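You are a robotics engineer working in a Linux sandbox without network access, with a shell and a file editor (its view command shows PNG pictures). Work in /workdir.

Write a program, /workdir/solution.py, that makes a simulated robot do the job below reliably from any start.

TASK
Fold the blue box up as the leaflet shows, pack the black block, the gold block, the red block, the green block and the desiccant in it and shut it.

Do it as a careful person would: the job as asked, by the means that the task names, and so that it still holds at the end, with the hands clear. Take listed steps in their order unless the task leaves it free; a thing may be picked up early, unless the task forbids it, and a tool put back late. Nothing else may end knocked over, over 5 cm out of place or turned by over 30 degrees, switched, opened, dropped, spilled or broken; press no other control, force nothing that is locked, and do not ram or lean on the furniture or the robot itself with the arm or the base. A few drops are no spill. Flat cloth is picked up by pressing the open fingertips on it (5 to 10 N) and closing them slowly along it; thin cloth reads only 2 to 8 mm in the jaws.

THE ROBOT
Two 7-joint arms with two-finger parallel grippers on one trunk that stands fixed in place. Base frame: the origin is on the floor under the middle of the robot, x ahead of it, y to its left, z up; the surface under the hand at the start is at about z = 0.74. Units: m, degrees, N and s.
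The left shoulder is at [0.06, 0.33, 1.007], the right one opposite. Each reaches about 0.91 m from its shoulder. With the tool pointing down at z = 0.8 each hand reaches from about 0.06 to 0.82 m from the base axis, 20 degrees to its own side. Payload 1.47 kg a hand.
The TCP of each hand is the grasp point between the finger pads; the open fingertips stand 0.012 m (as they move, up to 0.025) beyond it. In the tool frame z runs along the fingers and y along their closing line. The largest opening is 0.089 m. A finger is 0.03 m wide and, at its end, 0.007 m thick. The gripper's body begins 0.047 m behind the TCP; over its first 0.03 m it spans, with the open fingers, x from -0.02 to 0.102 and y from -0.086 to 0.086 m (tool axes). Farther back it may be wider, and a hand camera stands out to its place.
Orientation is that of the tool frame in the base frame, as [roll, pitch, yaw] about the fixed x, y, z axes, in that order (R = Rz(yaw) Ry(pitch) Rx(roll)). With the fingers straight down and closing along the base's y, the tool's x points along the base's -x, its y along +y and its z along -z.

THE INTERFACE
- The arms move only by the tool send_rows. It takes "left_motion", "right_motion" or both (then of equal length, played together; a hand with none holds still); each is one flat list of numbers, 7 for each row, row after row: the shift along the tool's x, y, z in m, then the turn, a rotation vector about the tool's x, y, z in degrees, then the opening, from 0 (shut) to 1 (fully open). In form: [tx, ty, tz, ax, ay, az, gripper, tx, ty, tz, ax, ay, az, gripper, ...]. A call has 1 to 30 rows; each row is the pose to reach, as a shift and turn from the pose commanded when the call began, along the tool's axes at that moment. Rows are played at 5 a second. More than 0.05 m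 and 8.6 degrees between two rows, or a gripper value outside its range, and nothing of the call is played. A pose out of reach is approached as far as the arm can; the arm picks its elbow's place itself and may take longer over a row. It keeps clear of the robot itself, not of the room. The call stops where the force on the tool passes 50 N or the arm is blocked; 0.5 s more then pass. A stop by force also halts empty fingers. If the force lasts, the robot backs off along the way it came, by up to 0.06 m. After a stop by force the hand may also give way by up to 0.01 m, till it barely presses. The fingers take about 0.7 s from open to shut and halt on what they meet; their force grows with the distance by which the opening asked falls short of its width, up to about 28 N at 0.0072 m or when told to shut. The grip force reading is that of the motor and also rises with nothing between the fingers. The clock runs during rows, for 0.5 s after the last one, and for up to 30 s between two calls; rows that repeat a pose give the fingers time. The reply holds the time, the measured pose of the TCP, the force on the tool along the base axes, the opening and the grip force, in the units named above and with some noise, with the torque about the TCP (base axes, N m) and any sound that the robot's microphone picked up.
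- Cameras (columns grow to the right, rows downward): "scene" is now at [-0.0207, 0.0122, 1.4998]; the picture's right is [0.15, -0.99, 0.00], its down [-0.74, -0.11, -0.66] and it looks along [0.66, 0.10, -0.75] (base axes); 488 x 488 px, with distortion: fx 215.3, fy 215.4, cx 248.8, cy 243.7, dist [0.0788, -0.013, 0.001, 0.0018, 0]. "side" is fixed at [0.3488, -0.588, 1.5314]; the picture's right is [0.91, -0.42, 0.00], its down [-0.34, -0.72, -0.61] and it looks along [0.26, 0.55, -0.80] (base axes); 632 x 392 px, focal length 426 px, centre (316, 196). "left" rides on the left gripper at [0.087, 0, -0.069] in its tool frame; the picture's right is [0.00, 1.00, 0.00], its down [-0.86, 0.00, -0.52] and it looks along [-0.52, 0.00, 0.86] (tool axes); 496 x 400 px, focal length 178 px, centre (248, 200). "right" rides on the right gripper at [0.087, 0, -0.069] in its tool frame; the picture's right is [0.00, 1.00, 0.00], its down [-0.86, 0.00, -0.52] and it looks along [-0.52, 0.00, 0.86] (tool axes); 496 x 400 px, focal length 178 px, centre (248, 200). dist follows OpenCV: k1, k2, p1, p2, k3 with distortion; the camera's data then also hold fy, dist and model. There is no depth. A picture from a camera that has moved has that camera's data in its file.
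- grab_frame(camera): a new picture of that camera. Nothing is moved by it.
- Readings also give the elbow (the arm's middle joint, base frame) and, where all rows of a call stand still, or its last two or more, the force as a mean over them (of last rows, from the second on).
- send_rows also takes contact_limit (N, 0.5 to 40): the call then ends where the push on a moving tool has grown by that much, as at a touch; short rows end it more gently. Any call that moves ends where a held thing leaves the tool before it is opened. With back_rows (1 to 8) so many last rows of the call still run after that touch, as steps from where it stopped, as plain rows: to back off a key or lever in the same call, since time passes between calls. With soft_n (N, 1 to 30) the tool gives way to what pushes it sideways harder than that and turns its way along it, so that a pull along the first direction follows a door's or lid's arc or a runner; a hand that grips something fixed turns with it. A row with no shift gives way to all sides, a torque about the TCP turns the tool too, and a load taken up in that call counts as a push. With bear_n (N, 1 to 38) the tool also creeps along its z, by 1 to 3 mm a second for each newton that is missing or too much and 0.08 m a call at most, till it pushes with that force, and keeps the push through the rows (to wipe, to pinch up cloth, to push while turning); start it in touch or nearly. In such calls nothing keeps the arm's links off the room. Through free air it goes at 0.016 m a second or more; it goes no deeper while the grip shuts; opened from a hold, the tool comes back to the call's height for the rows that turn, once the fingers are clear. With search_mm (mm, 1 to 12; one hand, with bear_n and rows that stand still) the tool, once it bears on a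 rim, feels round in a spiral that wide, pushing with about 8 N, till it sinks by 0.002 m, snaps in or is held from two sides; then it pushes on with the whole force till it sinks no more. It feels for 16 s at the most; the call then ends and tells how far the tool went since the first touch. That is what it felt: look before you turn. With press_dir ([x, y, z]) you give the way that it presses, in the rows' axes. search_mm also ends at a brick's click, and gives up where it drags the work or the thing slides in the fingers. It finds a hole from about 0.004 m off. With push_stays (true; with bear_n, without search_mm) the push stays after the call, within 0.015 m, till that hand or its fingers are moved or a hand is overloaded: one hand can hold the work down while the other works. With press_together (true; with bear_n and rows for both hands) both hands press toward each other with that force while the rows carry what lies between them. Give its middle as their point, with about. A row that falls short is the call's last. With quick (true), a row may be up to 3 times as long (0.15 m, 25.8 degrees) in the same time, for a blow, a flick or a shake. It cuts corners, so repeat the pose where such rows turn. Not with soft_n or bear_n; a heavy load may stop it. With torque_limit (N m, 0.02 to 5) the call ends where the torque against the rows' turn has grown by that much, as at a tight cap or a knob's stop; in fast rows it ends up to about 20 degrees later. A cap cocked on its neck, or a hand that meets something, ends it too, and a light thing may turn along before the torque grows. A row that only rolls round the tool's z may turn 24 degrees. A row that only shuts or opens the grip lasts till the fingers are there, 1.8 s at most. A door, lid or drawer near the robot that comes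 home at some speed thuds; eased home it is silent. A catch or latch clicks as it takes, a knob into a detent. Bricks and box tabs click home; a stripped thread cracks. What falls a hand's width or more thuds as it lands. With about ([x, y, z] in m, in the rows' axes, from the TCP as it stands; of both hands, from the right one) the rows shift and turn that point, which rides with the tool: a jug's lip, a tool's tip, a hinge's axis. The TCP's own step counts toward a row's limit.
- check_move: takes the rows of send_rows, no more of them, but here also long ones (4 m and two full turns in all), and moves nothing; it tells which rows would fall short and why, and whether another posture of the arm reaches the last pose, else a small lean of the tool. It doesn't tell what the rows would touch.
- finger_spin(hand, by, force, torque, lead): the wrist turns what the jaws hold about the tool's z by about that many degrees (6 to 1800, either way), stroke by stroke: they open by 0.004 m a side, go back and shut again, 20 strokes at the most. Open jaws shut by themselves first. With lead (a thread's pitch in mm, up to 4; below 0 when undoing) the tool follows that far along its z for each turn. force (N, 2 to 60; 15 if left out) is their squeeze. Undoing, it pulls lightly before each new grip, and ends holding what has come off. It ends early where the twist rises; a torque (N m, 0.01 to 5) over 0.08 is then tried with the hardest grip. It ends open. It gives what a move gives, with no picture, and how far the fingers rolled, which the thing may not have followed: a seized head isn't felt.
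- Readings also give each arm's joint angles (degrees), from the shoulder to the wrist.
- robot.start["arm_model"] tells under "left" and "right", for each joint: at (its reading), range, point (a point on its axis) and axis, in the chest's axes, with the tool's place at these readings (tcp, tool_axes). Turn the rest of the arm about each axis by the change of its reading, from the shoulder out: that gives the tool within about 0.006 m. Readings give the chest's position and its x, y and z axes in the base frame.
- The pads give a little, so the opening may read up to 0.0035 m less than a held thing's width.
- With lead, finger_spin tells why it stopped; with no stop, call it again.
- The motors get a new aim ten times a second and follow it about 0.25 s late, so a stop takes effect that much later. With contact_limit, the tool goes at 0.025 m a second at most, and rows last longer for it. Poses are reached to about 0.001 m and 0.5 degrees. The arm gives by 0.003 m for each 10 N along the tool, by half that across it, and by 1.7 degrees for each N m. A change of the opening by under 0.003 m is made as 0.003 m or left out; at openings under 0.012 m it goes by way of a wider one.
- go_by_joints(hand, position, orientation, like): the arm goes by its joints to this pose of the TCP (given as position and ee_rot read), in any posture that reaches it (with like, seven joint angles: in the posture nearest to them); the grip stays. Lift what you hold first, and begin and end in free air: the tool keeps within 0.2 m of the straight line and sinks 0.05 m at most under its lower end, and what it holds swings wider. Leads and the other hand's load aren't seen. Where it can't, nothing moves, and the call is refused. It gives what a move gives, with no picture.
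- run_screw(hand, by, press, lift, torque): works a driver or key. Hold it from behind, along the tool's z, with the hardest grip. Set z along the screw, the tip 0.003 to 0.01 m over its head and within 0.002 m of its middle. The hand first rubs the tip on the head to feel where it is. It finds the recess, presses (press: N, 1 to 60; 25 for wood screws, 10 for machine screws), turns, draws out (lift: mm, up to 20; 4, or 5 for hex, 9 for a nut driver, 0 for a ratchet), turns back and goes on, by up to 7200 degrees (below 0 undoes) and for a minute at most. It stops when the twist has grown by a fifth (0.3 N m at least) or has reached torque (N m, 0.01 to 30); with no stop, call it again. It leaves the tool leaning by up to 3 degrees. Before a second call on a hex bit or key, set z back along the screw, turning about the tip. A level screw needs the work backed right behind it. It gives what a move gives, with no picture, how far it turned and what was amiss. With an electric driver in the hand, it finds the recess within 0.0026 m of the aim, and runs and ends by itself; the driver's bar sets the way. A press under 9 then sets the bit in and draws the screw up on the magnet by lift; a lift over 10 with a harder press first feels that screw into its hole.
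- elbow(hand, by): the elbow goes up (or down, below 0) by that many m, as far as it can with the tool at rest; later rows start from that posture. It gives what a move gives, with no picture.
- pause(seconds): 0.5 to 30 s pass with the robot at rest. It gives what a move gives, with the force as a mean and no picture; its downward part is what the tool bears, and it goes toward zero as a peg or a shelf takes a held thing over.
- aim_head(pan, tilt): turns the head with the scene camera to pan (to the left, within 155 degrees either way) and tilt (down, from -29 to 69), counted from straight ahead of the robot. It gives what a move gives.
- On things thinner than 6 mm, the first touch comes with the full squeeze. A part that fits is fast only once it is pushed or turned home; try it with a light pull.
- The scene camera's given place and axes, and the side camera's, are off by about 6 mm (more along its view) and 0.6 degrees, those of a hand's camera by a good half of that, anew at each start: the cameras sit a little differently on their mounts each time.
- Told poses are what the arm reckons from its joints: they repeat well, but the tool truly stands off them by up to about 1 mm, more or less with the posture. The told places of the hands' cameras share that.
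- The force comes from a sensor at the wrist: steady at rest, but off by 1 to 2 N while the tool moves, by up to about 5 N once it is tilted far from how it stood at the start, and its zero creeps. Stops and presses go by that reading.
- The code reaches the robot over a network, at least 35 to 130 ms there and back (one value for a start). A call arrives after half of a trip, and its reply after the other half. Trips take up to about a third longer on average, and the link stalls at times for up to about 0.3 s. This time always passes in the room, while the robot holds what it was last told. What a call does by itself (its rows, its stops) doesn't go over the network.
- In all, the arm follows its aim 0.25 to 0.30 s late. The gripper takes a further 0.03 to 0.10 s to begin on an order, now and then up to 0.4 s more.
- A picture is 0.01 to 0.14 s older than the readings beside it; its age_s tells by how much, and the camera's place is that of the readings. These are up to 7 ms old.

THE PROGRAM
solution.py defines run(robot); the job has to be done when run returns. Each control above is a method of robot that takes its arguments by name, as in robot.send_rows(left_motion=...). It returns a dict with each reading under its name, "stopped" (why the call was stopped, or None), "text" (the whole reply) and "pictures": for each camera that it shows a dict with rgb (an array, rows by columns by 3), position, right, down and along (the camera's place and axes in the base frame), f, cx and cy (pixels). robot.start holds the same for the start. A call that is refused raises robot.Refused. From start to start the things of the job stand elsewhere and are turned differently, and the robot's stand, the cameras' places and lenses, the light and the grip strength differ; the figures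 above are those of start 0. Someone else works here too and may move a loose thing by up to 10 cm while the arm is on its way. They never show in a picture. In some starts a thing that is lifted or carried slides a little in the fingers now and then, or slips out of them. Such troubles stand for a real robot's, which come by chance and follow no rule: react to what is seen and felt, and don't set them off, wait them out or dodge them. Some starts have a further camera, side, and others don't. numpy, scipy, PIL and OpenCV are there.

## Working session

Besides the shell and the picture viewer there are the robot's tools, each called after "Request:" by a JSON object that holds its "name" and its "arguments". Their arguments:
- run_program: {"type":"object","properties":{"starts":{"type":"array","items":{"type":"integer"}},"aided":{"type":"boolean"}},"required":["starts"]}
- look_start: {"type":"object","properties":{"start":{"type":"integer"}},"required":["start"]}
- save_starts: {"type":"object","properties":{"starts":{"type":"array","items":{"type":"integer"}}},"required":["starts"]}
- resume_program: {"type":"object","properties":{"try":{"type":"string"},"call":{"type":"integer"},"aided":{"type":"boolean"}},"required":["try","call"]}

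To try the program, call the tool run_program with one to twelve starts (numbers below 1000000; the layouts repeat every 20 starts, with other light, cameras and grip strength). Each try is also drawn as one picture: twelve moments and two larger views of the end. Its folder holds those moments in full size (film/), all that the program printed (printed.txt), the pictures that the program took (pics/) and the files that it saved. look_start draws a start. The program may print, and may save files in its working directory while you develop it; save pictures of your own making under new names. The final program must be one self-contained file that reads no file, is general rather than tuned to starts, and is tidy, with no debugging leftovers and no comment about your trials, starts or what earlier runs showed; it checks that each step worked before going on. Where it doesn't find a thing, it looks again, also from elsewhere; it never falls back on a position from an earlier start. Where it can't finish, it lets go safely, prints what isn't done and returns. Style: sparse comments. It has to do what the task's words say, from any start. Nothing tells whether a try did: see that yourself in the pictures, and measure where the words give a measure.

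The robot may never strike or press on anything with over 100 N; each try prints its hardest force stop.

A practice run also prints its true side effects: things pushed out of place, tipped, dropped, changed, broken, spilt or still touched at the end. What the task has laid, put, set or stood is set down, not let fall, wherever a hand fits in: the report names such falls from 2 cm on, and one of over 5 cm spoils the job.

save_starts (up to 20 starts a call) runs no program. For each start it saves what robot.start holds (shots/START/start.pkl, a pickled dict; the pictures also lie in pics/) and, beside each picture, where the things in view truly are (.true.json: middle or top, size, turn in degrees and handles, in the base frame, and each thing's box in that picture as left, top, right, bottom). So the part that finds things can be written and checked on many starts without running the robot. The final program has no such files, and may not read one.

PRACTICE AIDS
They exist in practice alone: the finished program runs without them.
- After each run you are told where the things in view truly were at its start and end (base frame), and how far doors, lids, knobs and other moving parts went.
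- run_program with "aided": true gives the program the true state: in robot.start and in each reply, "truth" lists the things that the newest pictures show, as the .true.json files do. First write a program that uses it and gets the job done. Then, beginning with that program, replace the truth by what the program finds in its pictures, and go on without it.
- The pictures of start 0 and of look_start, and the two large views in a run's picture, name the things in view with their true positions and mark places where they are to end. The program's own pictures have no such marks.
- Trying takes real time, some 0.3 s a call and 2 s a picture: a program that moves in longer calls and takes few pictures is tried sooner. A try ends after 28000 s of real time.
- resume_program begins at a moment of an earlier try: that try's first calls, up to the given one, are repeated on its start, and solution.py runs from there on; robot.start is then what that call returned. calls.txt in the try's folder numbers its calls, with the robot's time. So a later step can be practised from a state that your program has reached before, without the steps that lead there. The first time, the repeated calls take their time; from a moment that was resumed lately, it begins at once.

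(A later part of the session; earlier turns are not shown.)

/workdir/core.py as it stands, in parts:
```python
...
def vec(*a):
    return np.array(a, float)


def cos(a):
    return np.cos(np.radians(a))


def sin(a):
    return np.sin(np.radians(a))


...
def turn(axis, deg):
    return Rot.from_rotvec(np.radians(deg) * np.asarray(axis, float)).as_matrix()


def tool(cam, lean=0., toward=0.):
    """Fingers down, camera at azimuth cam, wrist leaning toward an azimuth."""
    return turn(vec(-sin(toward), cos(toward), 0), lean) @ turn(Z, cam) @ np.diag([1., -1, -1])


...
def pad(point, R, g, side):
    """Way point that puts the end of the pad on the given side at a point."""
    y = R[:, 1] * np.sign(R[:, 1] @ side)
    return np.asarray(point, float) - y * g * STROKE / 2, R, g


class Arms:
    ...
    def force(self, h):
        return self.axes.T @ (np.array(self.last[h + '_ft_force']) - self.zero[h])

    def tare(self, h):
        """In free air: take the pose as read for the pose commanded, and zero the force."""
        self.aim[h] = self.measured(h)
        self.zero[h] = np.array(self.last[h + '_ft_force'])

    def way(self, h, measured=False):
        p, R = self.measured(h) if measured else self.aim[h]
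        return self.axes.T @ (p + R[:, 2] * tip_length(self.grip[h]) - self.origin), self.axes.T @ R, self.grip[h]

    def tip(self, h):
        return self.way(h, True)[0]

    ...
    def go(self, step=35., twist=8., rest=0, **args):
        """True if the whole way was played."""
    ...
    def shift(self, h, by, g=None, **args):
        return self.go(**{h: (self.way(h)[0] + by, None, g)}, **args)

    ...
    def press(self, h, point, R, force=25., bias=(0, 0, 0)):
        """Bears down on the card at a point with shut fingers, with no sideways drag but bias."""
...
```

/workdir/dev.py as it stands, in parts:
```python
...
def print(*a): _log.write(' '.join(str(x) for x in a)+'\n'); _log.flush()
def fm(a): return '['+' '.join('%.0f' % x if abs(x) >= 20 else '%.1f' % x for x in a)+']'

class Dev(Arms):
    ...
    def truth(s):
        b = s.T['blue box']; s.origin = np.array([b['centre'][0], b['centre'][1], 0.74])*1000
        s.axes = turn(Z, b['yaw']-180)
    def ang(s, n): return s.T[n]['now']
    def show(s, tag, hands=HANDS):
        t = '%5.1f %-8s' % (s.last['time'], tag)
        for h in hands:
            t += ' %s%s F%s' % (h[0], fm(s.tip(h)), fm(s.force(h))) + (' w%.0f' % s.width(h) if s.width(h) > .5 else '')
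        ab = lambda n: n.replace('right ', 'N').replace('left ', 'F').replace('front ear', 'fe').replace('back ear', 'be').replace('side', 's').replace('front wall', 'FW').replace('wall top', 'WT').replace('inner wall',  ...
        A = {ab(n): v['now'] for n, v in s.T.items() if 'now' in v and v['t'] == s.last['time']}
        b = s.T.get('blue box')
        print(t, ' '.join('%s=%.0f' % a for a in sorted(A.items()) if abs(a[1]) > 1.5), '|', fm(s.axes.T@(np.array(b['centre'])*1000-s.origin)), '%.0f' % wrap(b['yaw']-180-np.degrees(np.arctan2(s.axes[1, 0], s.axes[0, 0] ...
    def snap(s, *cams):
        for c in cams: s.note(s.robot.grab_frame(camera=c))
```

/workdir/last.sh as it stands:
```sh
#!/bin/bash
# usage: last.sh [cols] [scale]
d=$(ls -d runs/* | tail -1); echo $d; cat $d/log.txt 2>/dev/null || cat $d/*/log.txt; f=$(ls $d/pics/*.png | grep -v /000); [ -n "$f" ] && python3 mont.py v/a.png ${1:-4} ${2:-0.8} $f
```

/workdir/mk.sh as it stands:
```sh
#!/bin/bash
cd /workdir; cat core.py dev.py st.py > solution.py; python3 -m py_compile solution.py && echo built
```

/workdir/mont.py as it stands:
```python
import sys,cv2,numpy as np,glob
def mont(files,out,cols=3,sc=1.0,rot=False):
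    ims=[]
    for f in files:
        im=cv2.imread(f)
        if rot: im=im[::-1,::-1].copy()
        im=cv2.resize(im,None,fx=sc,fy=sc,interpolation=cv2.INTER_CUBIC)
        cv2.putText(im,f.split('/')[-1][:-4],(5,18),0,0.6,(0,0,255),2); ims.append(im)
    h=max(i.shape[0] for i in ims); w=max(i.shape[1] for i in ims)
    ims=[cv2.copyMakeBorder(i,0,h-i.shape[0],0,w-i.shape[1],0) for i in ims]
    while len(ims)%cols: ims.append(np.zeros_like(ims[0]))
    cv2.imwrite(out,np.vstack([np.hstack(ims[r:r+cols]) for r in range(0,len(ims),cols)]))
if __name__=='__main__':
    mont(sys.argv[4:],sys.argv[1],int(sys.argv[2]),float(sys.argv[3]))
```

View /workdir/runs/016_start8/film.png

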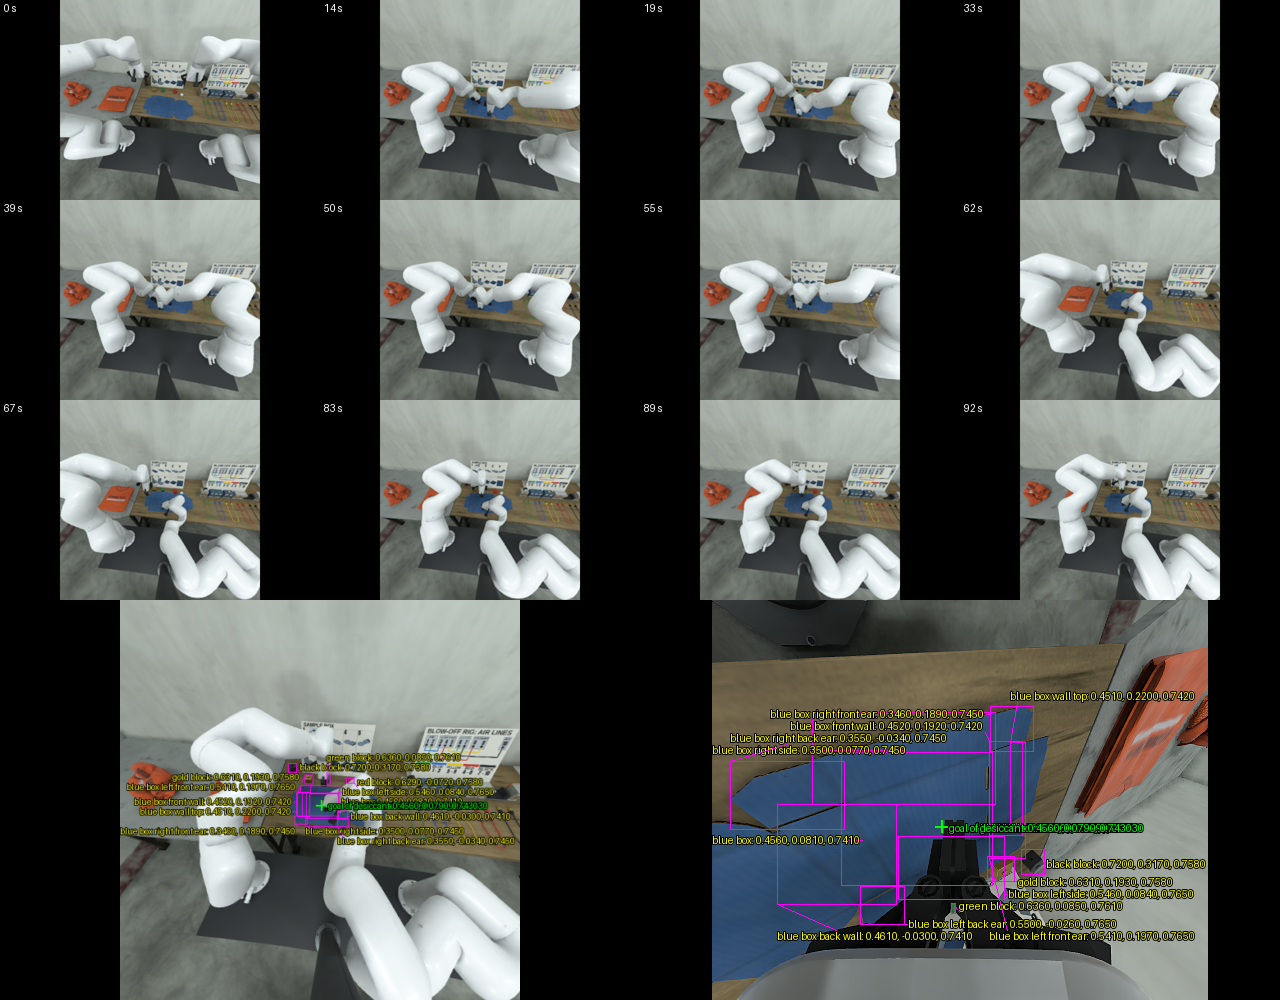

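```bash
cd /workdir && ls runs/016_start8 runs/016_start8/film; sed -n 12,22p runs/016_start8/calls.txt | cut -c1-250
```

```text
runs/016_start8:
calls.txt
film
film.png
log.txt
pics
printed.txt
solution.py

runs/016_start8/film:
00_0s.png
01_14s.png
02_19s.png
03_33s.png
04_39s.png
05_50s.png
06_55s.png
07_62s.png
08_67s.png
09_83s.png
10_89s.png
11_92s.png
12 21.9 s send_rows
13 24.9 s send_rows
14 26.7 s send_rows
15 29.4 s send_rows
16 33.0 s send_rows
17 35.4 s send_rows
18 38.6 s send_rows
19 40.9 s send_rows
20 44.1 s send_rows
21 46.5 s send_rows
22 49.7 s send_rows
```

```bash
cd /workdir && sed -i 's/l\[:150\]/l[:260]/' dev.py && cat > st.py <<'E'

def run(robot):
    A = Dev(robot); A.truth(); A.show('start')
    A.origin -= A.axes @ vec(5, -0.6, 0)
    s, lifter, own = -1, 'right', -1
    out = s * X
    R = tool(90 * own, 4, 90 - 90 * s)
    V = own * 5
    def at(r, z, g=1.):
        return pad((s * r, V, z), R, g, out)
    def arc(th, c, dz, g=1.):
        l = min(4, th / 4)
        return at(81.5 + (48 - c) * cos(th) - l * sin(th), 48 * sin(th) - dz + 0.4 * (l * cos(th) - c * sin(th)), g)
    A.grip['left'] = 0
    for t in range(15, 81, 5):
        A.go(**{lifter: [arc(t, 8 * min(1, (80 - t) / 40), 12, np.interp(t, (30, 60), (1, .4)))]}, step=4); A.show(str(t))
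        print('      ', A.last['left_elbow'], A.last['right_elbow'], A.last['left_joint angles'], A.last['right_joint angles'])
        if t in (15, 40): A.snap('left', 'right', 'side', 'scene')
E
./mk.sh
```

```text
built
```

Request:
{"name": "resume_program", "arguments": {"try": "016_start8", "call": 14, "aided": true}}

```text
start 8: the program ran to its end; ended at 42 s after 22 calls; force stops 0; side effects: sb box is still touched; sb box right side is still touched; picture: runs/017_start8/film.png
truly, at the start (base frame, m): blue box middle [0.415, 0.079, 0.741], turned 176.0 degrees; black block middle [0.72, 0.317, 0.758], turned -64.0 degrees; blue box inside top [0.415, 0.077, 0.743], turned 176.0 degrees; gold block middle [0.627, 0.192, 0.758], turned -97.0 degrees; red block middle [0.629, -0.072, 0.758], turned -167.0 degrees; green block middle [0.634, 0.087, 0.758], turned 10.0 degrees; desiccant middle [0.578, -0.148, 0.754], turned 82.0 degrees; blue box inner wall middle [0.428, 0.245, 0.741], turned to 0.0 degrees (shut 90.0, open 0.0); blue box wall top middle [0.426, 0.218, 0.741], turned to -0.0 degrees (shut 90.0, open 0.0); blue box front wall middle [0.424, 0.19, 0.741], turned to -0.0 degrees (shut 90.0, open 0.0); blue box left front ear middle [0.53, 0.183, 0.741], turned to -0.0 degrees (shut 90.0, open 0.0); blue box lid middle [0.399, -0.138, 0.741], turned to 0.0 degrees (shut 90.0, open 0.0); blue box left lid wing middle [0.494, -0.148, 0.741], turned to 0.0 degrees (shut 90.0, open 0.0); blue box lid flap middle [0.391, -0.239, 0.741], turned to 0.0 degrees (shut 90.0, open 0.0); blue box right front ear middle [0.318, 0.199, 0.741], turned to -0.0 degrees (shut 90.0, open 0.0); blue box back wall middle [0.407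, -0.032, 0.741], turned to -0.0 degrees (shut 90.0, open 0.0)
truly, at the end (base frame, m): blue box middle [0.426, 0.078, 0.741], turned 176.0 degrees; black block middle [0.72, 0.317, 0.758], turned -64.0 degrees; blue box inside top [0.426, 0.076, 0.743], turned 176.0 degrees; gold block middle [0.627, 0.192, 0.758], turned -97.0 degrees; red block middle [0.629, -0.072, 0.758], turned -167.0 degrees; green block middle [0.634, 0.087, 0.758], turned 10.0 degrees; desiccant middle [0.578, -0.148, 0.754], turned 82.0 degrees; blue box right side middle [0.338, 0.083, 0.765], turned to 73.0 degrees (shut 90.0, open 0.0); blue box front wall middle [0.434, 0.189, 0.742], turned to 0.0 degrees (shut 90.0, open 0.0); blue box left side middle [0.532, 0.071, 0.742], turned to 0.2 degrees (shut 90.0, open 0.0); blue box wall top middle [0.436, 0.217, 0.742], turned to -0.0 degrees (shut 90.0, open 0.0); blue box left front ear middle [0.54, 0.183, 0.742], turned to 0.1 degrees (shut 90.0, open 0.0); blue box right back ear middle [0.331, -0.027, 0.765], turned to 0.1 degrees (shut 90.0, open 0.0); blue box right front ear middle [0.345, 0.196, 0.765], turned to 0.0 degrees (shut 90.0, open 0.0); blue box inner wall middle [0.437, 0.244, 0.742], turned to -0.0 degrees (shut 90.0, open 0.0); blue box back wall middle [0.419, -0.033, 0.741], turned to 0.1 degrees (shut 90.0, open 0.0)
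truly, parts that move: blue box inner wall turns from 90 (shut) to 0 (open) degrees: 0 at the start, 0 to 0 on the way, -0 at the end; blue box wall top turns from 90 (shut) to 0 (open) degrees: -0 at the start, -0 to -0 on the way, -0 at the end; blue box front wall turns from 90 (shut) to 0 (open) degrees: -0 at the start, -0 to 0.1 on the way, 0 at the end; blue box left front ear turns from 90 (shut) to 0 (open) degrees: -0 at the start, -0 to 0.1 on the way, 0.1 at the end; blue box lid turns from 90 (shut) to 0 (open) degrees: 0 at the start, 0 to 0 on the way, 0 at the end; blue box left lid wing turns from 90 (shut) to 0 (open) degrees: 0 at the start, 0 to 0 on the way, 0 at the end; blue box lid flap turns from 90 (shut) to 0 (open) degrees: 0 at the start, 0 to 0 on the way, 0 at the end; blue box right front ear turns from 90 (shut) to 0 (open) degrees: -0 at the start, -0 to -0 on the way, 0 at the end
```

```bash
cd /workdir && ./last.sh 4 0.8
```

```text
runs/017_start8
 26.7 start    l[25 22 4.3] F[0.9 0.6 24] r[-98 -3.0 5.3] F[0.0 -0.1 -0.1] w89 Ns=9 | [0.0 0.0 1.0] 0  
 28.2 15       l[30 21 4.3] F[1.4 0.5 24] r[-81 -4.1 3.8] F[-8.5 -0.2 0.7] w89 Ns=8 | [5.0 -0.6 1.0] 0  
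       [0.1819, 0.2391, 1.263] [0.14, -0.1809, 1.2519] [45.5, 21.3, -26.8, 131.9, 64.9, 45.0, -38.0] [64.1, 24.5, -7.3, 124.5, -0.2, 29.7, 151.2]
 29.5 20       l[30 21 4.3] F[1.5 0.4 24] r[-80 -3.9 6.4] F[-10.0 -1.0 0.6] w89 Ns=11 | [5.0 -0.6 1.0] 0  
       [0.1819, 0.2391, 1.263] [0.1391, -0.1819, 1.2529] [45.5, 21.3, -26.8, 131.9, 64.9, 45.0, -38.0] [64.0, 24.2, -7.3, 124.3, -0.2, 30.2, 151.0]
 30.3 25       l[30 21 4.3] F[1.7 0.4 24] r[-79 -3.7 10.1] F[-11.0 -1.0 0.5] w89 Ns=16 | [5.0 -0.6 1.0] 0  
       [0.1819, 0.2391, 1.263] [0.1389, -0.1841, 1.254] [45.5, 21.3, -26.8, 131.8, 64.9, 45.0, -38.0] [64.0, 23.7, -7.4, 124.2, -0.2, 30.9, 150.8]
 31.1 30       l[30 21 4.3] F[2.0 0.2 23] r[-78 -4.4 13.1] F[-11.4 -0.4 0.5] w89 Ns=20 | [5.0 -0.6 1.0] 0  
       [0.1819, 0.2391, 1.263] [0.1379, -0.1861, 1.2551] [45.5, 21.3, -26.8, 131.8, 65.0, 44.9, -38.0] [63.8, 23.4, -7.4, 124.0, -0.2, 31.4, 150.6]
 32.4 35       l[30 22 4.2] F[2.8 0.5 23] r[-79 -4.6 16.1] F[-10.6 -1.5 1.0] w82 Ns=25 | [6.0 -0.5 1.0] 0  
       [0.1819, 0.2391, 1.263] [0.1359, -0.1901, 1.258] [45.5, 21.3, -26.8, 131.8, 65.0, 44.9, -38.0] [63.8, 22.3, -7.3, 124.4, 0.0, 32.0, 150.4]
 33.7 40       l[31 22 4.2] F[3.3 0.6 23] r[-82 -4.6 18.2] F[-10.9 -1.7 0.4] w73 Ns=28 | [7.0 -0.5 1.0] 0  
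       [0.1819, 0.2391, 1.263] [0.1339, -0.1932, 1.2601] [45.5, 21.4, -26.8, 131.8, 65.0, 44.9, -38.0] [64.1, 21.6, -7.3, 124.3, -0.1, 33.1, 150.8]
 35.2 45       l[31 22 4.2] F[3.6 0.6 22] r[-84 -4.5 22] F[-11.2 -2.0 1.3] w64 Ns=32 | [6.9 0.5 1.0] 0  
       [0.1819, 0.2391, 1.263] [0.1309, -0.196, 1.2628] [45.5, 21.4, -26.8, 131.8, 65.0, 44.9, -38.0] [64.7, 20.6, -7.6, 124.6, -0.8, 33.7, 151.6]
 36.0 50       l[31 22 4.4] F[4.3 0.7 22] r[-86 -4.7 25] F[-11.2 -2.2 2.1] w56 Ns=37 | [6.9 0.5 1.0] 0  
       [0.1819, 0.2391, 1.263] [0.1301, -0.199, 1.2651] [45.5, 21.4, -26.8, 131.7, 65.0, 44.8, -38.0] [64.6, 19.8, -7.4, 124.7, -0.4, 34.4, 151.3]
 37.3 55       l[31 22 4.4] F[4.3 0.7 22] r[-88 -4.5 28] F[-10.7 -2.6 3.4] w46 Ns=42 | [6.9 0.5 1.0] 0  
       [0.1819, 0.2391, 1.263] [0.1269, -0.2011, 1.267] [45.5, 21.4, -26.8, 131.7, 65.0, 44.8, -38.0] [65.1, 19.1, -7.7, 124.8, -0.9, 35.0, 152.1]
 38.6 60       l[32 22 4.4] F[4.5 0.8 22] r[-89 -4.5 31] F[-11.2 -4.5 5.3] w38 Ns=48 | [6.9 0.5 1.0] 0  
       [0.1819, 0.2391, 1.263] [0.127, -0.2039, 1.2679] [45.5, 21.4, -26.8, 131.7, 65.0, 44.8, -38.0] [64.8, 18.5, -7.4, 124.9, -0.4, 35.5, 151.6]
 39.4 65       l[31 22 4.4] F[4.4 0.7 22] r[-85 -4.3 34] F[-8.9 -3.2 4.6] w37 Ns=54 | [6.9 0.5 1.0] 0  
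       [0.1819, 0.2391, 1.263] [0.1269, -0.2041, 1.2689] [45.5, 21.4, -26.8, 131.7, 65.0, 44.8, -38.0] [64.8, 18.4, -7.7, 124.5, -0.8, 35.8, 151.7]
 40.1 70       l[31 22 4.4] F[4.2 0.8 23] r[-80 -3.3 35] F[-6.3 -0.8 2.7] w37 Ns=62 | [6.9 0.5 1.0] 0  
       [0.1819, 0.2391, 1.263] [0.1279, -0.2041, 1.2679] [45.5, 21.4, -26.8, 131.8, 65.0, 44.8, -38.0] [64.6, 18.6, -7.9, 124.0, -0.8, 35.9, 151.4]
 40.9 75       l[31 22 4.4] F[4.2 0.9 22] r[-75 -3.3 37] F[-5.8 -0.0 3.3] w37 Ns=68 | [6.9 0.5 1.0] 0  
       [0.1819, 0.2391, 1.263] [0.129, -0.2038, 1.2681] [45.5, 21.4, -26.8, 131.8, 65.0, 44.8, -38.0] [64.2, 18.6, -8.0, 123.7, -0.8, 36.0, 151.0]
 41.9 80       l[31 22 4.4] F[4.3 0.7 22] r[-71 -3.5 38] F[-5.0 -0.2 2.4] w36 Ns=73 | [6.9 0.5 1.0] 0  
       [0.1819, 0.2391, 1.263] [0.1299, -0.204, 1.2679] [45.5, 21.4, -26.8, 131.8, 65.0, 44.8, -38.0] [64.0, 18.8, -8.1, 123.2, -0.7, 36.3, 150.6]
```

View /workdir/v/a.png

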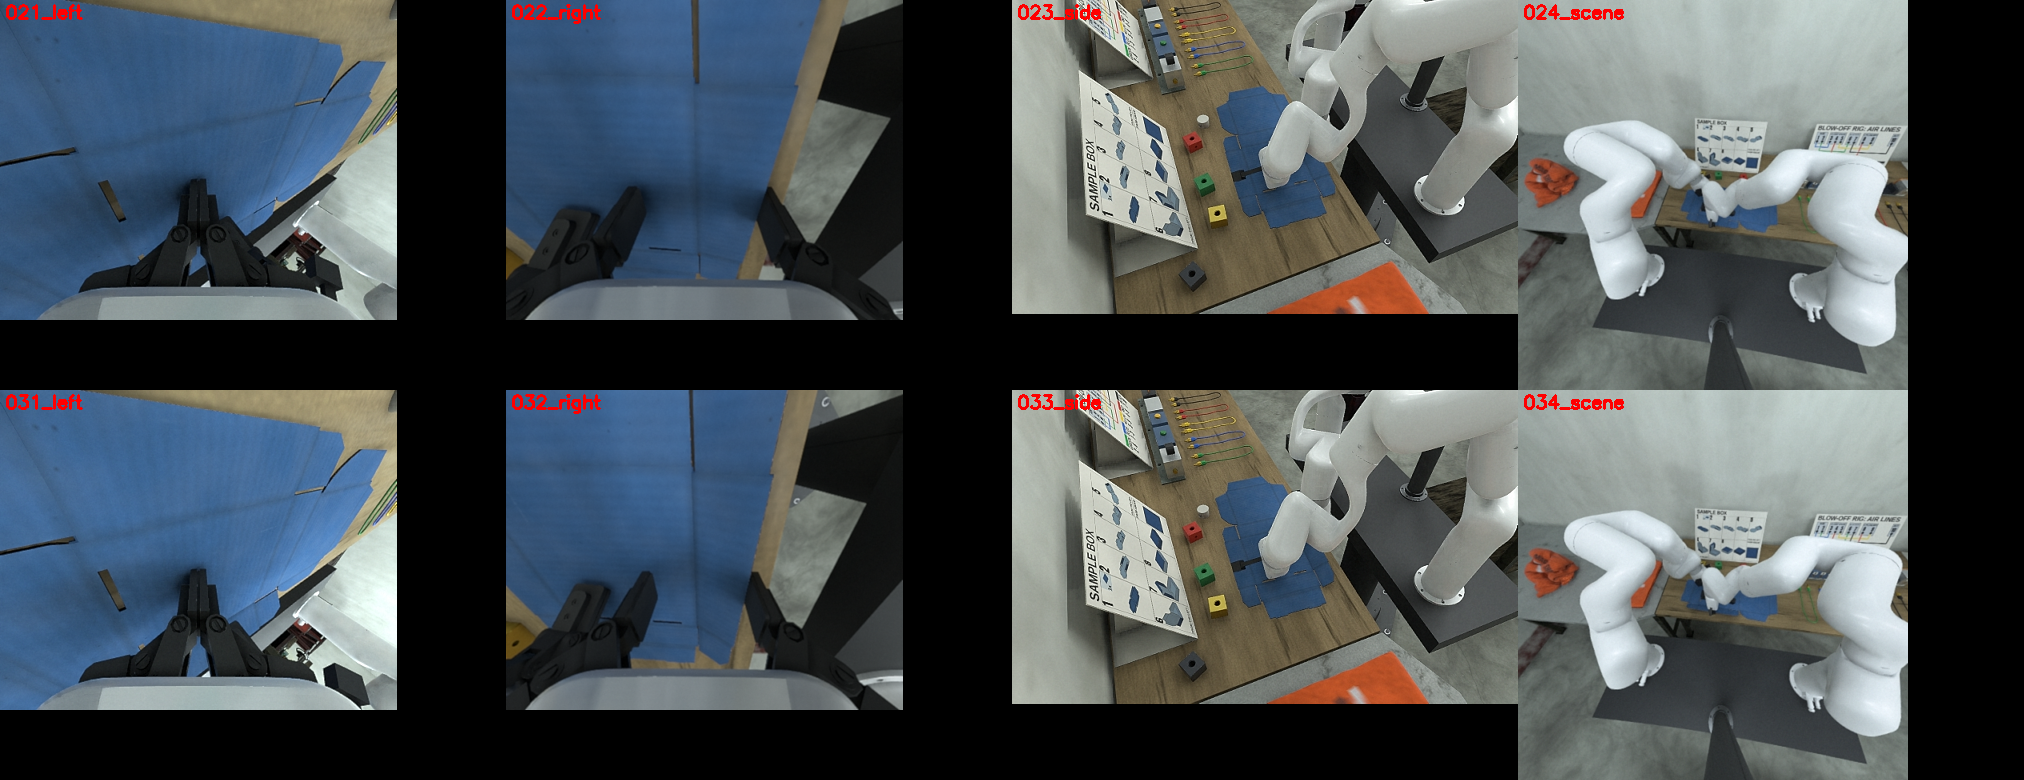

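```bash
cd /workdir && cat > steps.py <<'E'

def release(A, h, up=90):
    A.go(**{h: (A.tip(h) + Z * 2,)}, step=4)
    A.shift(h, Z * up)


def raise_flap(A, h, hinge, out, length, R, over, look=lambda t: None):
    """Lifts a flat panel by its edge with the pad of the outer finger, then folds it over."""
    def at(r, z, g=1.):
        return pad(hinge + out * r + Z * z, R, g, out)
    def edge(th, lead, below, g=1.):
        return at(length * cos(th) + 1.5 * sin(th) - lead, length * sin(th) - below, g)
    go = lambda w, **k: A.go(**{h: w}, **k)
    go([at(length + 8, 40), at(length + 8, 7)], rest=1); A.tare(h)
    go([at(length + 8, -0.5), at(length, -0.5), edge(0, 8, 0.5)], step=3); look('in')
    go([edge(t, 8, 0) for t in range(3, 31, 3)], step=3); look('up')
    go([at(length + 9, 24), at(length + 9, 1.5)], step=10); look('rel')
    go([edge(8, 0, 5), edge(8, 7, 5)] + [edge(t, np.interp(t, (30, 60), (7, 4)), np.interp(t, (30, 80), (5, 12)), np.interp(t, (30, 60), (1, .35))) for t in range(12, 81, 4)], step=4); look('80')
    def poke(th, r=length - 13):
        return at(r * cos(th) + 1.5 * sin(th) - 2.5 * sin(th), 1.5 + r * sin(th) + 1.5 * -cos(th), 0.35)
    go([poke(t) for t in np.linspace(90, over, 12)], step=6, rest=1); look('over')
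    go([poke(t) for t in np.linspace(over, 65, 9)], step=8, rest=1); look('back')
    A.shift(h, Z * 70)


def sides(A, over=160):
    A.go(left=((120, 150, 150), tool(180), 1), right=((-100, -150, 150), tool(180), 0))
    A.go(left=((120, 120, 120), tool(270)), right=((-60, -50, 100), tool(90)))
    A.press('right', (-40, 0, 3), tool(90, 25, 190), 24, bias=X * -3); A.show('press'); A.truth()
    raise_flap(A, 'left', vec(81.5, 0, 0), X, 48, tool(-90, 4, 0), over, lambda t: A.show(t, ['left']))
    release(A, 'right'); A.show('far'); A.truth()
    A.go(left=((40, 120, 120), tool(0, 30, 80), 0), right=((-100, -50, 100), tool(90), 1))
    A.press('left', (30, 20, 3), tool(0, 30, 80), 24, bias=X * 3); A.show('press'); A.truth()
    raise_flap(A, 'right', vec(-81.5, -5, 0), -X, 48, tool(90, 4, 180), over, lambda t: A.show(t, ['right']))
    release(A, 'left'); A.show('near'); A.truth()
E
cat > st.py <<'E'

def run(robot):
    A = Dev(robot); A.truth(); A.show('start')
    sides(A)
    A.snap('scene', 'side')
E
sed -i 's/core.py dev.py st.py/core.py dev.py steps.py st.py/' mk.sh; ./mk.sh
```

```text
built
```

Request:
{"name": "run_program", "arguments": {"starts": [12], "aided": true}}

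```text
start 12: the program ran to its end; ended at 74 s after 39 calls; force stops 0; side effects: none; picture: runs/018_start12/film.png
truly, at the start (base frame, m): blue box middle [0.525, 0.058, 0.741], turned 175.0 degrees; black block middle [0.732, 0.325, 0.758], turned 167.0 degrees; blue box inside top [0.525, 0.057, 0.743], turned 175.0 degrees; gold block middle [0.73, 0.235, 0.758], turned -101.0 degrees; red block middle [0.747, 0.068, 0.758], turned -102.0 degrees; green block middle [0.732, -0.123, 0.758], turned 12.0 degrees; desiccant middle [0.752, -0.053, 0.754], turned -65.0 degrees; blue box right lid wing middle [0.41, -0.153, 0.741], turned to 0.0 degrees (shut 90.0, open 0.0); blue box lid middle [0.506, -0.158, 0.741], turned to 0.0 degrees (shut 90.0, open 0.0); blue box right back ear middle [0.409, -0.043, 0.741], turned to 0.0 degrees (shut 90.0, open 0.0); blue box back wall middle [0.515, -0.053, 0.741], turned to -0.0 degrees (shut 90.0, open 0.0); blue box lid flap middle [0.497, -0.259, 0.741], turned to 0.0 degrees (shut 90.0, open 0.0); blue box left lid wing middle [0.601, -0.17, 0.741], turned to 0.0 degrees (shut 90.0, open 0.0); blue box right front ear middle [0.429, 0.18, 0.741], turned to -0.0 degrees (shut 90.0, open 0.0); blue box left back ear middle [0.621, -0.061, 0.741], turned to 0.0 degrees (shut 90.0, open 0.0); blue box right side middle [0.419, 0.068, 0.741], turned to 0.0 degrees (shut 90.0, open 0.0)
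truly, at the end (base frame, m): blue box middle [0.524, 0.06, 0.741], turned 176.0 degrees; black block middle [0.732, 0.325, 0.758], turned 167.0 degrees; blue box inside top [0.524, 0.058, 0.743], turned 176.0 degrees; gold block middle [0.73, 0.235, 0.758], turned -101.0 degrees; red block middle [0.747, 0.068, 0.758], turned -102.0 degrees; green block middle [0.732, -0.123, 0.758], turned 12.0 degrees; desiccant middle [0.752, -0.053, 0.754], turned -65.0 degrees; blue box left side middle [0.613, 0.054, 0.765], turned to 72.2 degrees (shut 90.0, open 0.0); blue box right side middle [0.418, 0.067, 0.742], turned to 0.0 degrees (shut 90.0, open 0.0); blue box left front ear middle [0.621, 0.166, 0.765], turned to -1.0 degrees (shut 90.0, open 0.0); blue box front wall middle [0.531, 0.171, 0.742], turned to 0.0 degrees (shut 90.0, open 0.0); blue box wall top middle [0.533, 0.199, 0.742], turned to -0.0 degrees (shut 90.0, open 0.0); blue box right back ear middle [0.411, -0.043, 0.742], turned to 0.1 degrees (shut 90.0, open 0.0); blue box right front ear middle [0.425, 0.179, 0.742], turned to 0.0 degrees (shut 90.0, open 0.0); blue box left back ear middle [0.606, -0.056, 0.765], turned to -1.0 degrees (shut 90.0, open 0.0); blue box inner wall middle [0.535, 0.226, 0.742], turned to -0.0 degrees (shut 90.0, open 0.0)
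truly, parts that move: blue box right lid wing turns from 90 (shut) to 0 (open) degrees: 0 at the start, 0 to 0 on the way, 0 at the end; blue box lid turns from 90 (shut) to 0 (open) degrees: 0 at the start, 0 to 0 on the way, 0 at the end; blue box right back ear turns from 90 (shut) to 0 (open) degrees: 0 at the start, 0 to 0.1 on the way, 0.1 at the end; blue box back wall turns from 90 (shut) to 0 (open) degrees: -0 at the start, -0 to 0.1 on the way, 0 at the end; blue box lid flap turns from 90 (shut) to 0 (open) degrees: 0 at the start, 0 to 0 on the way, 0 at the end; blue box left lid wing turns from 90 (shut) to 0 (open) degrees: 0 at the start, 0 to 0 on the way, 0 at the end; blue box right front ear turns from 90 (shut) to 0 (open) degrees: -0 at the start, -0 to -0 on the way, 0 at the end; blue box left back ear turns from 90 (shut) to 0 (open) degrees: 0 at the start, -5.4 to 0 on the way, -1 at the end
```

```bash
cd /workdir && ./last.sh 2 1.0
```

```text
runs/018_start12
  0.0 start    l[-132 153 276] F[0.0 0.0 0.0] w89 r[-61 -176 224] F[0.0 0.0 0.0] w89  | [0.0 0.0 1.0] 0  
 12.5 press    l[120 120 120] F[0.1 -0.2 -0.2] w89 r[-42 -0.4 4.2] F[1.8 -1.0 22]  | [-2.0 -0.2 1.0] 0  
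 16.9 in       l[84 1.1 6.2] F[11.3 -0.0 -0.2] w89 Fs=3 | [-3.2 1.7 1.0] 1  
 19.7 up       l[71 -0.0 28] F[0.1 -0.1 0.0] w89 Fs=3 | [-3.2 1.7 1.0] 1  
 21.6 rel      l[94 -0.1 5.4] F[-0.3 -0.0 0.4] w89 Fs=4 | [-3.2 1.7 1.0] 1  
 27.4 80       l[79 0.4 47] F[6.5 1.0 9.4] w32 Fs=72 | [-3.2 1.7 1.0] 1  
 30.8 over     l[39 -0.7 26] F[2.7 0.8 10.5] w31 Fbe=-5 Ffe=-6 Fs=138 | [-3.2 1.7 1.0] 1  
 33.4 back     l[80 -0.2 34] F[0.2 0.0 0.1] w31 Fs=72 | [-3.2 1.7 1.0] 1  
 38.0 far      l[81 0.3 104] F[0.1 0.0 0.3] w31 r[-43 0.2 97] F[-0.1 -0.1 -0.2] Fs=72 | [-3.2 1.7 1.0] 1  
 49.0 press    l[34 20.0 5.1] F[-0.0 -1.4 19.5] r[-100 -50 101] F[-0.3 -0.0 -0.1] w89 Fs=72 | [2.1 -0.9 1.0] 0  
 53.0 in       r[-85 -4.0 2.7] F[-12.3 -1.6 4.6] w89 Fs=72 | [0.9 1.1 1.0] 0  
 55.9 up       r[-71 -5.1 28] F[-0.4 -0.1 -0.6] w89 Fs=72 | [1.9 1.1 1.0] 0  
 57.7 rel      r[-94 -5.2 4.7] F[-0.2 -0.2 -0.4] w89 Fs=72 | [1.9 1.1 1.0] 0  
 63.5 80       r[-71 -5.2 36] F[-0.2 -0.3 -0.2] w31 Fs=72 | [1.9 1.1 1.0] 0  
 67.0 over     r[-32 -5.5 15.5] F[-0.3 0.1 -0.3] w31 Fs=72 | [1.9 1.1 1.0] 0  
 69.6 back     r[-79 -5.1 34] F[0.0 -0.4 -0.4] w31 Fs=72 | [1.9 1.1 1.0] 0  
 73.6 near     l[32 22 98] F[-0.6 -0.0 0.0] r[-79 -5.1 104] F[-0.3 -0.2 -0.2] w31 Fs=72 | [1.9 1.1 1.0] 0  
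```

```bash
cd /workdir && cat > st.py <<'E'

def run(robot):
    A = Dev(robot); A.truth(); A.show('start')
    A.go(left=((120, 150, 150), tool(180), 1), right=((-100, -150, 150), tool(180), 0))
    A.go(left=((120, 120, 120), tool(270)), right=((-100, -50, 100), tool(90), 1))
    A.go(left=((40, 120, 120), tool(0, 30, 80), 0))
    A.press('left', (40, 20, 3), tool(0, 30, 80), 24, bias=X * 3); A.show('press'); A.truth()
    h = 'right'
    for lean, roll in ((4, 0), (2.5, 0), (4, 10), (4, 20), (4, 35), (8, 20)):
        R = turn(Y, -lean) @ turn(X, roll) @ tool(90)
        P = lambda r, z: pad((-r, 0, z), R, 1., -X)
        def pz():
            t, Q, g = A.way(h, True); return t + Q[:, 1] * 44.4 * np.sign(-Q[0, 1])
        A.go(right=[P(135, 30), P(135, 15)], rest=2); A.tare(h)
        z = 15 * sin(roll) + 1.5
        while A.force(h)[2] < 1.5:
            z -= 0.7; A.go(right=P(135, z), rest=1)
        z0 = pz()[2]; zc = z + A.force(h)[2] / 2.7
        out = []
        for dz in (0, .7, 1.4, 2.1, 2.8):
            A.truth()
            A.go(right=P(133, zc + dz + 2), rest=1); A.go(right=P(133, zc + dz), rest=1); a = pz()[2] - z0
            A.go(right=P(127, zc + dz), step=2, rest=1); f1 = A.force(h); b = pz()[2] - z0
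            A.go(right=P(122, zc + dz), step=2, rest=1); f = A.force(h)
            out.append('%.1f/%.1f/%.1f:F%.0f,%.0f;%.0f,%.0f' % (a, b, pz()[2] - z0, -f1[0], f1[2], -f[0], f[2]))
            A.go(right=P(133, zc + dz + 2))
        print(lean, roll, 'touch %.1f' % z0, out)
E
./mk.sh
```

```text
built
```

Request:
{"name": "run_program", "arguments": {"starts": [12], "aided": true}}

```text
start 12: the program ran to its end; ended at 216 s after 181 calls; force stops 0; side effects: sb box is still touched; picture: runs/019_start12/film.png
truly, at the start (base frame, m): blue box middle [0.525, 0.058, 0.741], turned 175.0 degrees; black block middle [0.732, 0.325, 0.758], turned 167.0 degrees; blue box inside top [0.525, 0.057, 0.743], turned 175.0 degrees; gold block middle [0.73, 0.235, 0.758], turned -101.0 degrees; red block middle [0.747, 0.068, 0.758], turned -102.0 degrees; green block middle [0.732, -0.123, 0.758], turned 12.0 degrees; desiccant middle [0.752, -0.053, 0.754], turned -65.0 degrees; blue box right lid wing middle [0.41, -0.153, 0.741], turned to 0.0 degrees (shut 90.0, open 0.0); blue box lid middle [0.506, -0.158, 0.741], turned to 0.0 degrees (shut 90.0, open 0.0); blue box right back ear middle [0.409, -0.043, 0.741], turned to 0.0 degrees (shut 90.0, open 0.0); blue box back wall middle [0.515, -0.053, 0.741], turned to -0.0 degrees (shut 90.0, open 0.0); blue box lid flap middle [0.497, -0.259, 0.741], turned to 0.0 degrees (shut 90.0, open 0.0); blue box left lid wing middle [0.601, -0.17, 0.741], turned to 0.0 degrees (shut 90.0, open 0.0); blue box right front ear middle [0.429, 0.18, 0.741], turned to -0.0 degrees (shut 90.0, open 0.0); blue box left back ear middle [0.621, -0.061, 0.741], turned to 0.0 degrees (shut 90.0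, open 0.0); blue box right side middle [0.419, 0.068, 0.741], turned to 0.0 degrees (shut 90.0, open 0.0)
truly, at the end (base frame, m): blue box middle [0.531, 0.059, 0.741], turned 175.0 degrees; black block middle [0.732, 0.325, 0.758], turned 167.0 degrees; blue box inside top [0.531, 0.057, 0.743], turned 175.0 degrees; gold block middle [0.73, 0.235, 0.758], turned -101.0 degrees; red block middle [0.747, 0.068, 0.758], turned -102.0 degrees; green block middle [0.732, -0.123, 0.758], turned 12.0 degrees; desiccant middle [0.752, -0.053, 0.754], turned -65.0 degrees; blue box right side middle [0.425, 0.067, 0.742], turned to 1.2 degrees (shut 90.0, open 0.0); blue box left side middle [0.637, 0.05, 0.742], turned to 0.1 degrees (shut 90.0, open 0.0); blue box front wall middle [0.54, 0.169, 0.742], turned to 0.0 degrees (shut 90.0, open 0.0); blue box left front ear middle [0.646, 0.162, 0.742], turned to 0.0 degrees (shut 90.0, open 0.0); blue box right back ear middle [0.416, -0.043, 0.742], turned to 0.1 degrees (shut 90.0, open 0.0); blue box wall top middle [0.542, 0.197, 0.742], turned to -0.0 degrees (shut 90.0, open 0.0); blue box right front ear middle [0.434, 0.179, 0.742], turned to 0.0 degrees (shut 90.0, open 0.0); blue box inner wall middle [0.544, 0.225, 0.742], turned to -0.0 degrees (shut 90.0, open 0.0); blue box back wall middle [0.522, -0.052, 0.741], turned to 0.0 degrees (shut 90.0, open 0.0)
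truly, parts that move: blue box right lid wing turns from 90 (shut) to 0 (open) degrees: 0 at the start, 0 to 0 on the way, 0 at the end; blue box lid turns from 90 (shut) to 0 (open) degrees: 0 at the start, 0 to 0 on the way, 0 at the end; blue box right back ear turns from 90 (shut) to 0 (open) degrees: 0 at the start, 0 to 0.1 on the way, 0.1 at the end; blue box back wall turns from 90 (shut) to 0 (open) degrees: -0 at the start, -0 to -0 on the way, 0 at the end; blue box lid flap turns from 90 (shut) to 0 (open) degrees: 0 at the start, 0 to 0 on the way, 0 at the end; blue box left lid wing turns from 90 (shut) to 0 (open) degrees: 0 at the start, 0 to 0 on the way, 0 at the end; blue box right front ear turns from 90 (shut) to 0 (open) degrees: -0 at the start, -0 to -0 on the way, 0 at the end; blue box left back ear turns from 90 (shut) to 0 (open) degrees: 0 at the start, 0 to 0 on the way, 0 at the end
```

```bash
cd /workdir && ./last.sh 2 1.0
```

```text
runs/019_start12
  0.0 start    l[-132 153 276] F[0.0 0.0 0.0] w89 r[-61 -176 224] F[0.0 0.0 0.0] w89  | [0.0 0.0 1.0] 0  
 17.5 press    l[41 20 5.2] F[-6.0 1.0 23] r[-100 -50 101] F[0.1 0.0 -0.1] w88  | [1.0 0.1 1.0] 0  
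4 0 touch 0.6 ['-0.1/-0.2/-0.3:F5,2;10,5', '0.7/0.0/-0.4:F6,1;10,2', '1.1/0.5/-0.2:F5,-0;11,3', '2.0/0.8/-0.3:F6,0;11,1', '2.4/2.9/2.9:F0,0;0,0']
2.5 0 touch 0.4 ['0.0/-0.3/-0.4:F5,2;13,5', '0.1/-0.1/-0.2:F5,0;12,2', '1.3/0.0/-0.1:F6,-0;12,2', '2.2/0.8/0.1:F6,-0;12,1', '2.6/2.9/2.8:F0,1;1,2']
4 10 touch 3.0 ['0.3/-0.1/-0.2:F6,1;11,4', '0.9/-0.1/-0.3:F5,0;11,2', '0.7/0.3/-0.1:F6,0;11,0', '1.4/0.9/0.4:F6,-0;11,1', '2.7/1.8/1.1:F5,-0;11,2']
4 20 touch 5.5 ['0.4/0.0/-0.3:F5,2;11,3', '1.7/0.1/-0.1:F6,0;11,1', '2.2/0.5/0.3:F6,0;11,1', '3.0/1.3/1.1:F5,1;10,1', '3.9/3.1/3.5:F0,1;0,0']
4 35 touch 9.4 ['-0.0/0.0/0.0:F6,1;12,4', '0.9/0.1/-0.3:F5,-0;11,1', '2.1/1.1/-0.1:F5,-1;11,1', '2.5/2.1/3.5:F5,0;-0,0', '3.6/3.5/3.5:F-0,-0;-0,0']
8 20 touch 5.9 ['-0.0/-0.2/-0.2:F6,2;12,3', '0.4/-0.2/-0.3:F6,1;11,2', '0.6/0.3/-0.3:F5,0;11,2', '2.2/0.7/-0.1:F6,-1;10,0', '2.7/1.6/0.2:F5,0;12,1']
```

```bash
cd /workdir && cat > st.py <<'E'

def run(robot):
    A = Dev(robot); A.truth(); A.show('start')
    A.go(left=((120, 150, 150), tool(180), 1), right=((-100, -150, 150), tool(180), 0))
    A.go(left=((120, 120, 120), tool(270)), right=((-100, -50, 100), tool(90), 1))
    A.go(left=((40, 120, 120), tool(0, 30, 80), 0))
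    A.press('left', (40, 20, 3), tool(0, 30, 80), 30, bias=X * 3); A.show('press'); A.truth()
    h = 'right'
    def pz():
        t, Q, g = A.way(h, True); return t + Q[:, 1] * 44.4 * np.sign(-Q[0, 1])
    for lean, roll in ((4, 0), (2.5, 0), (4, 15)):
      R = turn(Y, -lean) @ turn(X, roll) @ tool(90)
      for lead, dth in ((8, 3), (8, 1), (12, 3), (12, 1), (5, 1)):
        A.truth()
        z0 = 15 * sin(roll)
        P = lambda r, z: pad((-81.5 - r, 0, z + z0), R, 1., -X)
        E = lambda th: P(48 * cos(th) + 1.5 * sin(th) - lead, 48 * sin(th))
        A.go(right=[P(56, 20), P(56, 7)], rest=1); A.tare(h)
        A.go(right=[P(56, -.5), P(48, -.5), P(48 - lead, -.5)], step=3)
        out = ['in F%s' % fm(A.force(h))]
        for a, b in ((0, 6), (6, 12), (12, 15)):
            A.go(right=[E(t) for t in np.arange(a + dth, b + .1, dth)], step=3)
            th = A.ang('right side')
            out.append('%.1f dz%.1f F%s' % (th, pz()[2] - z0 - 48 * sin(th), fm(A.force(h))))
        A.go(right=P(56, 14), rest=1)
        print(lean, roll, lead, dth, *out, 'rest', A.ang('right side'))
        if A.ang('right side') > 1:
            A.go(right=[P(42, 14), P(42, 1), P(42, 14)], step=5)
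E
./mk.sh
```

```text
built
```

Request:
{"name": "run_program", "arguments": {"starts": [12], "aided": true}}

```text
start 12: the program ran to its end; ended at 149 s after 99 calls; force stops 0; side effects: sb box is still touched; picture: runs/020_start12/film.png
truly, at the start (base frame, m): blue box middle [0.525, 0.058, 0.741], turned 175.0 degrees; black block middle [0.732, 0.325, 0.758], turned 167.0 degrees; blue box inside top [0.525, 0.057, 0.743], turned 175.0 degrees; gold block middle [0.73, 0.235, 0.758], turned -101.0 degrees; red block middle [0.747, 0.068, 0.758], turned -102.0 degrees; green block middle [0.732, -0.123, 0.758], turned 12.0 degrees; desiccant middle [0.752, -0.053, 0.754], turned -65.0 degrees; blue box right lid wing middle [0.41, -0.153, 0.741], turned to 0.0 degrees (shut 90.0, open 0.0); blue box lid middle [0.506, -0.158, 0.741], turned to 0.0 degrees (shut 90.0, open 0.0); blue box right back ear middle [0.409, -0.043, 0.741], turned to 0.0 degrees (shut 90.0, open 0.0); blue box back wall middle [0.515, -0.053, 0.741], turned to -0.0 degrees (shut 90.0, open 0.0); blue box lid flap middle [0.497, -0.259, 0.741], turned to 0.0 degrees (shut 90.0, open 0.0); blue box left lid wing middle [0.601, -0.17, 0.741], turned to 0.0 degrees (shut 90.0, open 0.0); blue box right front ear middle [0.429, 0.18, 0.741], turned to -0.0 degrees (shut 90.0, open 0.0); blue box left back ear middle [0.621, -0.061, 0.741], turned to 0.0 degrees (shut 90.0, open 0.0); blue box right side middle [0.419, 0.068, 0.741], turned to 0.0 degrees (shut 90.0, open 0.0)
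truly, at the end (base frame, m): blue box middle [0.534, 0.059, 0.741], turned 177.0 degrees; black block middle [0.732, 0.325, 0.758], turned 167.0 degrees; blue box inside top [0.534, 0.058, 0.743], turned 177.0 degrees; gold block middle [0.73, 0.235, 0.758], turned -101.0 degrees; red block middle [0.747, 0.068, 0.758], turned -102.0 degrees; green block middle [0.732, -0.123, 0.758], turned 12.0 degrees; desiccant middle [0.752, -0.053, 0.754], turned -65.0 degrees; blue box right side middle [0.428, 0.065, 0.741], turned to -0.0 degrees (shut 90.0, open 0.0); blue box left side middle [0.64, 0.054, 0.742], turned to 0.2 degrees (shut 90.0, open 0.0); blue box front wall middle [0.54, 0.17, 0.742], turned to 0.0 degrees (shut 90.0, open 0.0); blue box left front ear middle [0.646, 0.166, 0.742], turned to 0.1 degrees (shut 90.0, open 0.0); blue box right back ear middle [0.422, -0.046, 0.742], turned to 0.1 degrees (shut 90.0, open 0.0); blue box wall top middle [0.541, 0.198, 0.742], turned to -0.0 degrees (shut 90.0, open 0.0); blue box right front ear middle [0.434, 0.177, 0.742], turned to 0.0 degrees (shut 90.0, open 0.0); blue box inner wall middle [0.543, 0.226, 0.742], turned to -0.0 degrees (shut 90.0, open 0.0); blue box back wall middle [0.528, -0.052, 0.741], turned to 0.0 degrees (shut 90.0, open 0.0)
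truly, parts that move: blue box right lid wing turns from 90 (shut) to 0 (open) degrees: 0 at the start, 0 to 0 on the way, 0 at the end; blue box lid turns from 90 (shut) to 0 (open) degrees: 0 at the start, 0 to 0 on the way, 0 at the end; blue box right back ear turns from 90 (shut) to 0 (open) degrees: 0 at the start, 0 to 0.1 on the way, 0.1 at the end; blue box back wall turns from 90 (shut) to 0 (open) degrees: -0 at the start, -0 to -0 on the way, 0 at the end; blue box lid flap turns from 90 (shut) to 0 (open) degrees: 0 at the start, 0 to 0 on the way, 0 at the end; blue box left lid wing turns from 90 (shut) to 0 (open) degrees: 0 at the start, 0 to 0 on the way, 0 at the end; blue box right front ear turns from 90 (shut) to 0 (open) degrees: -0 at the start, -0 to -0 on the way, 0 at the end; blue box left back ear turns from 90 (shut) to 0 (open) degrees: 0 at the start, 0 to 0 on the way, 0 at the end
```

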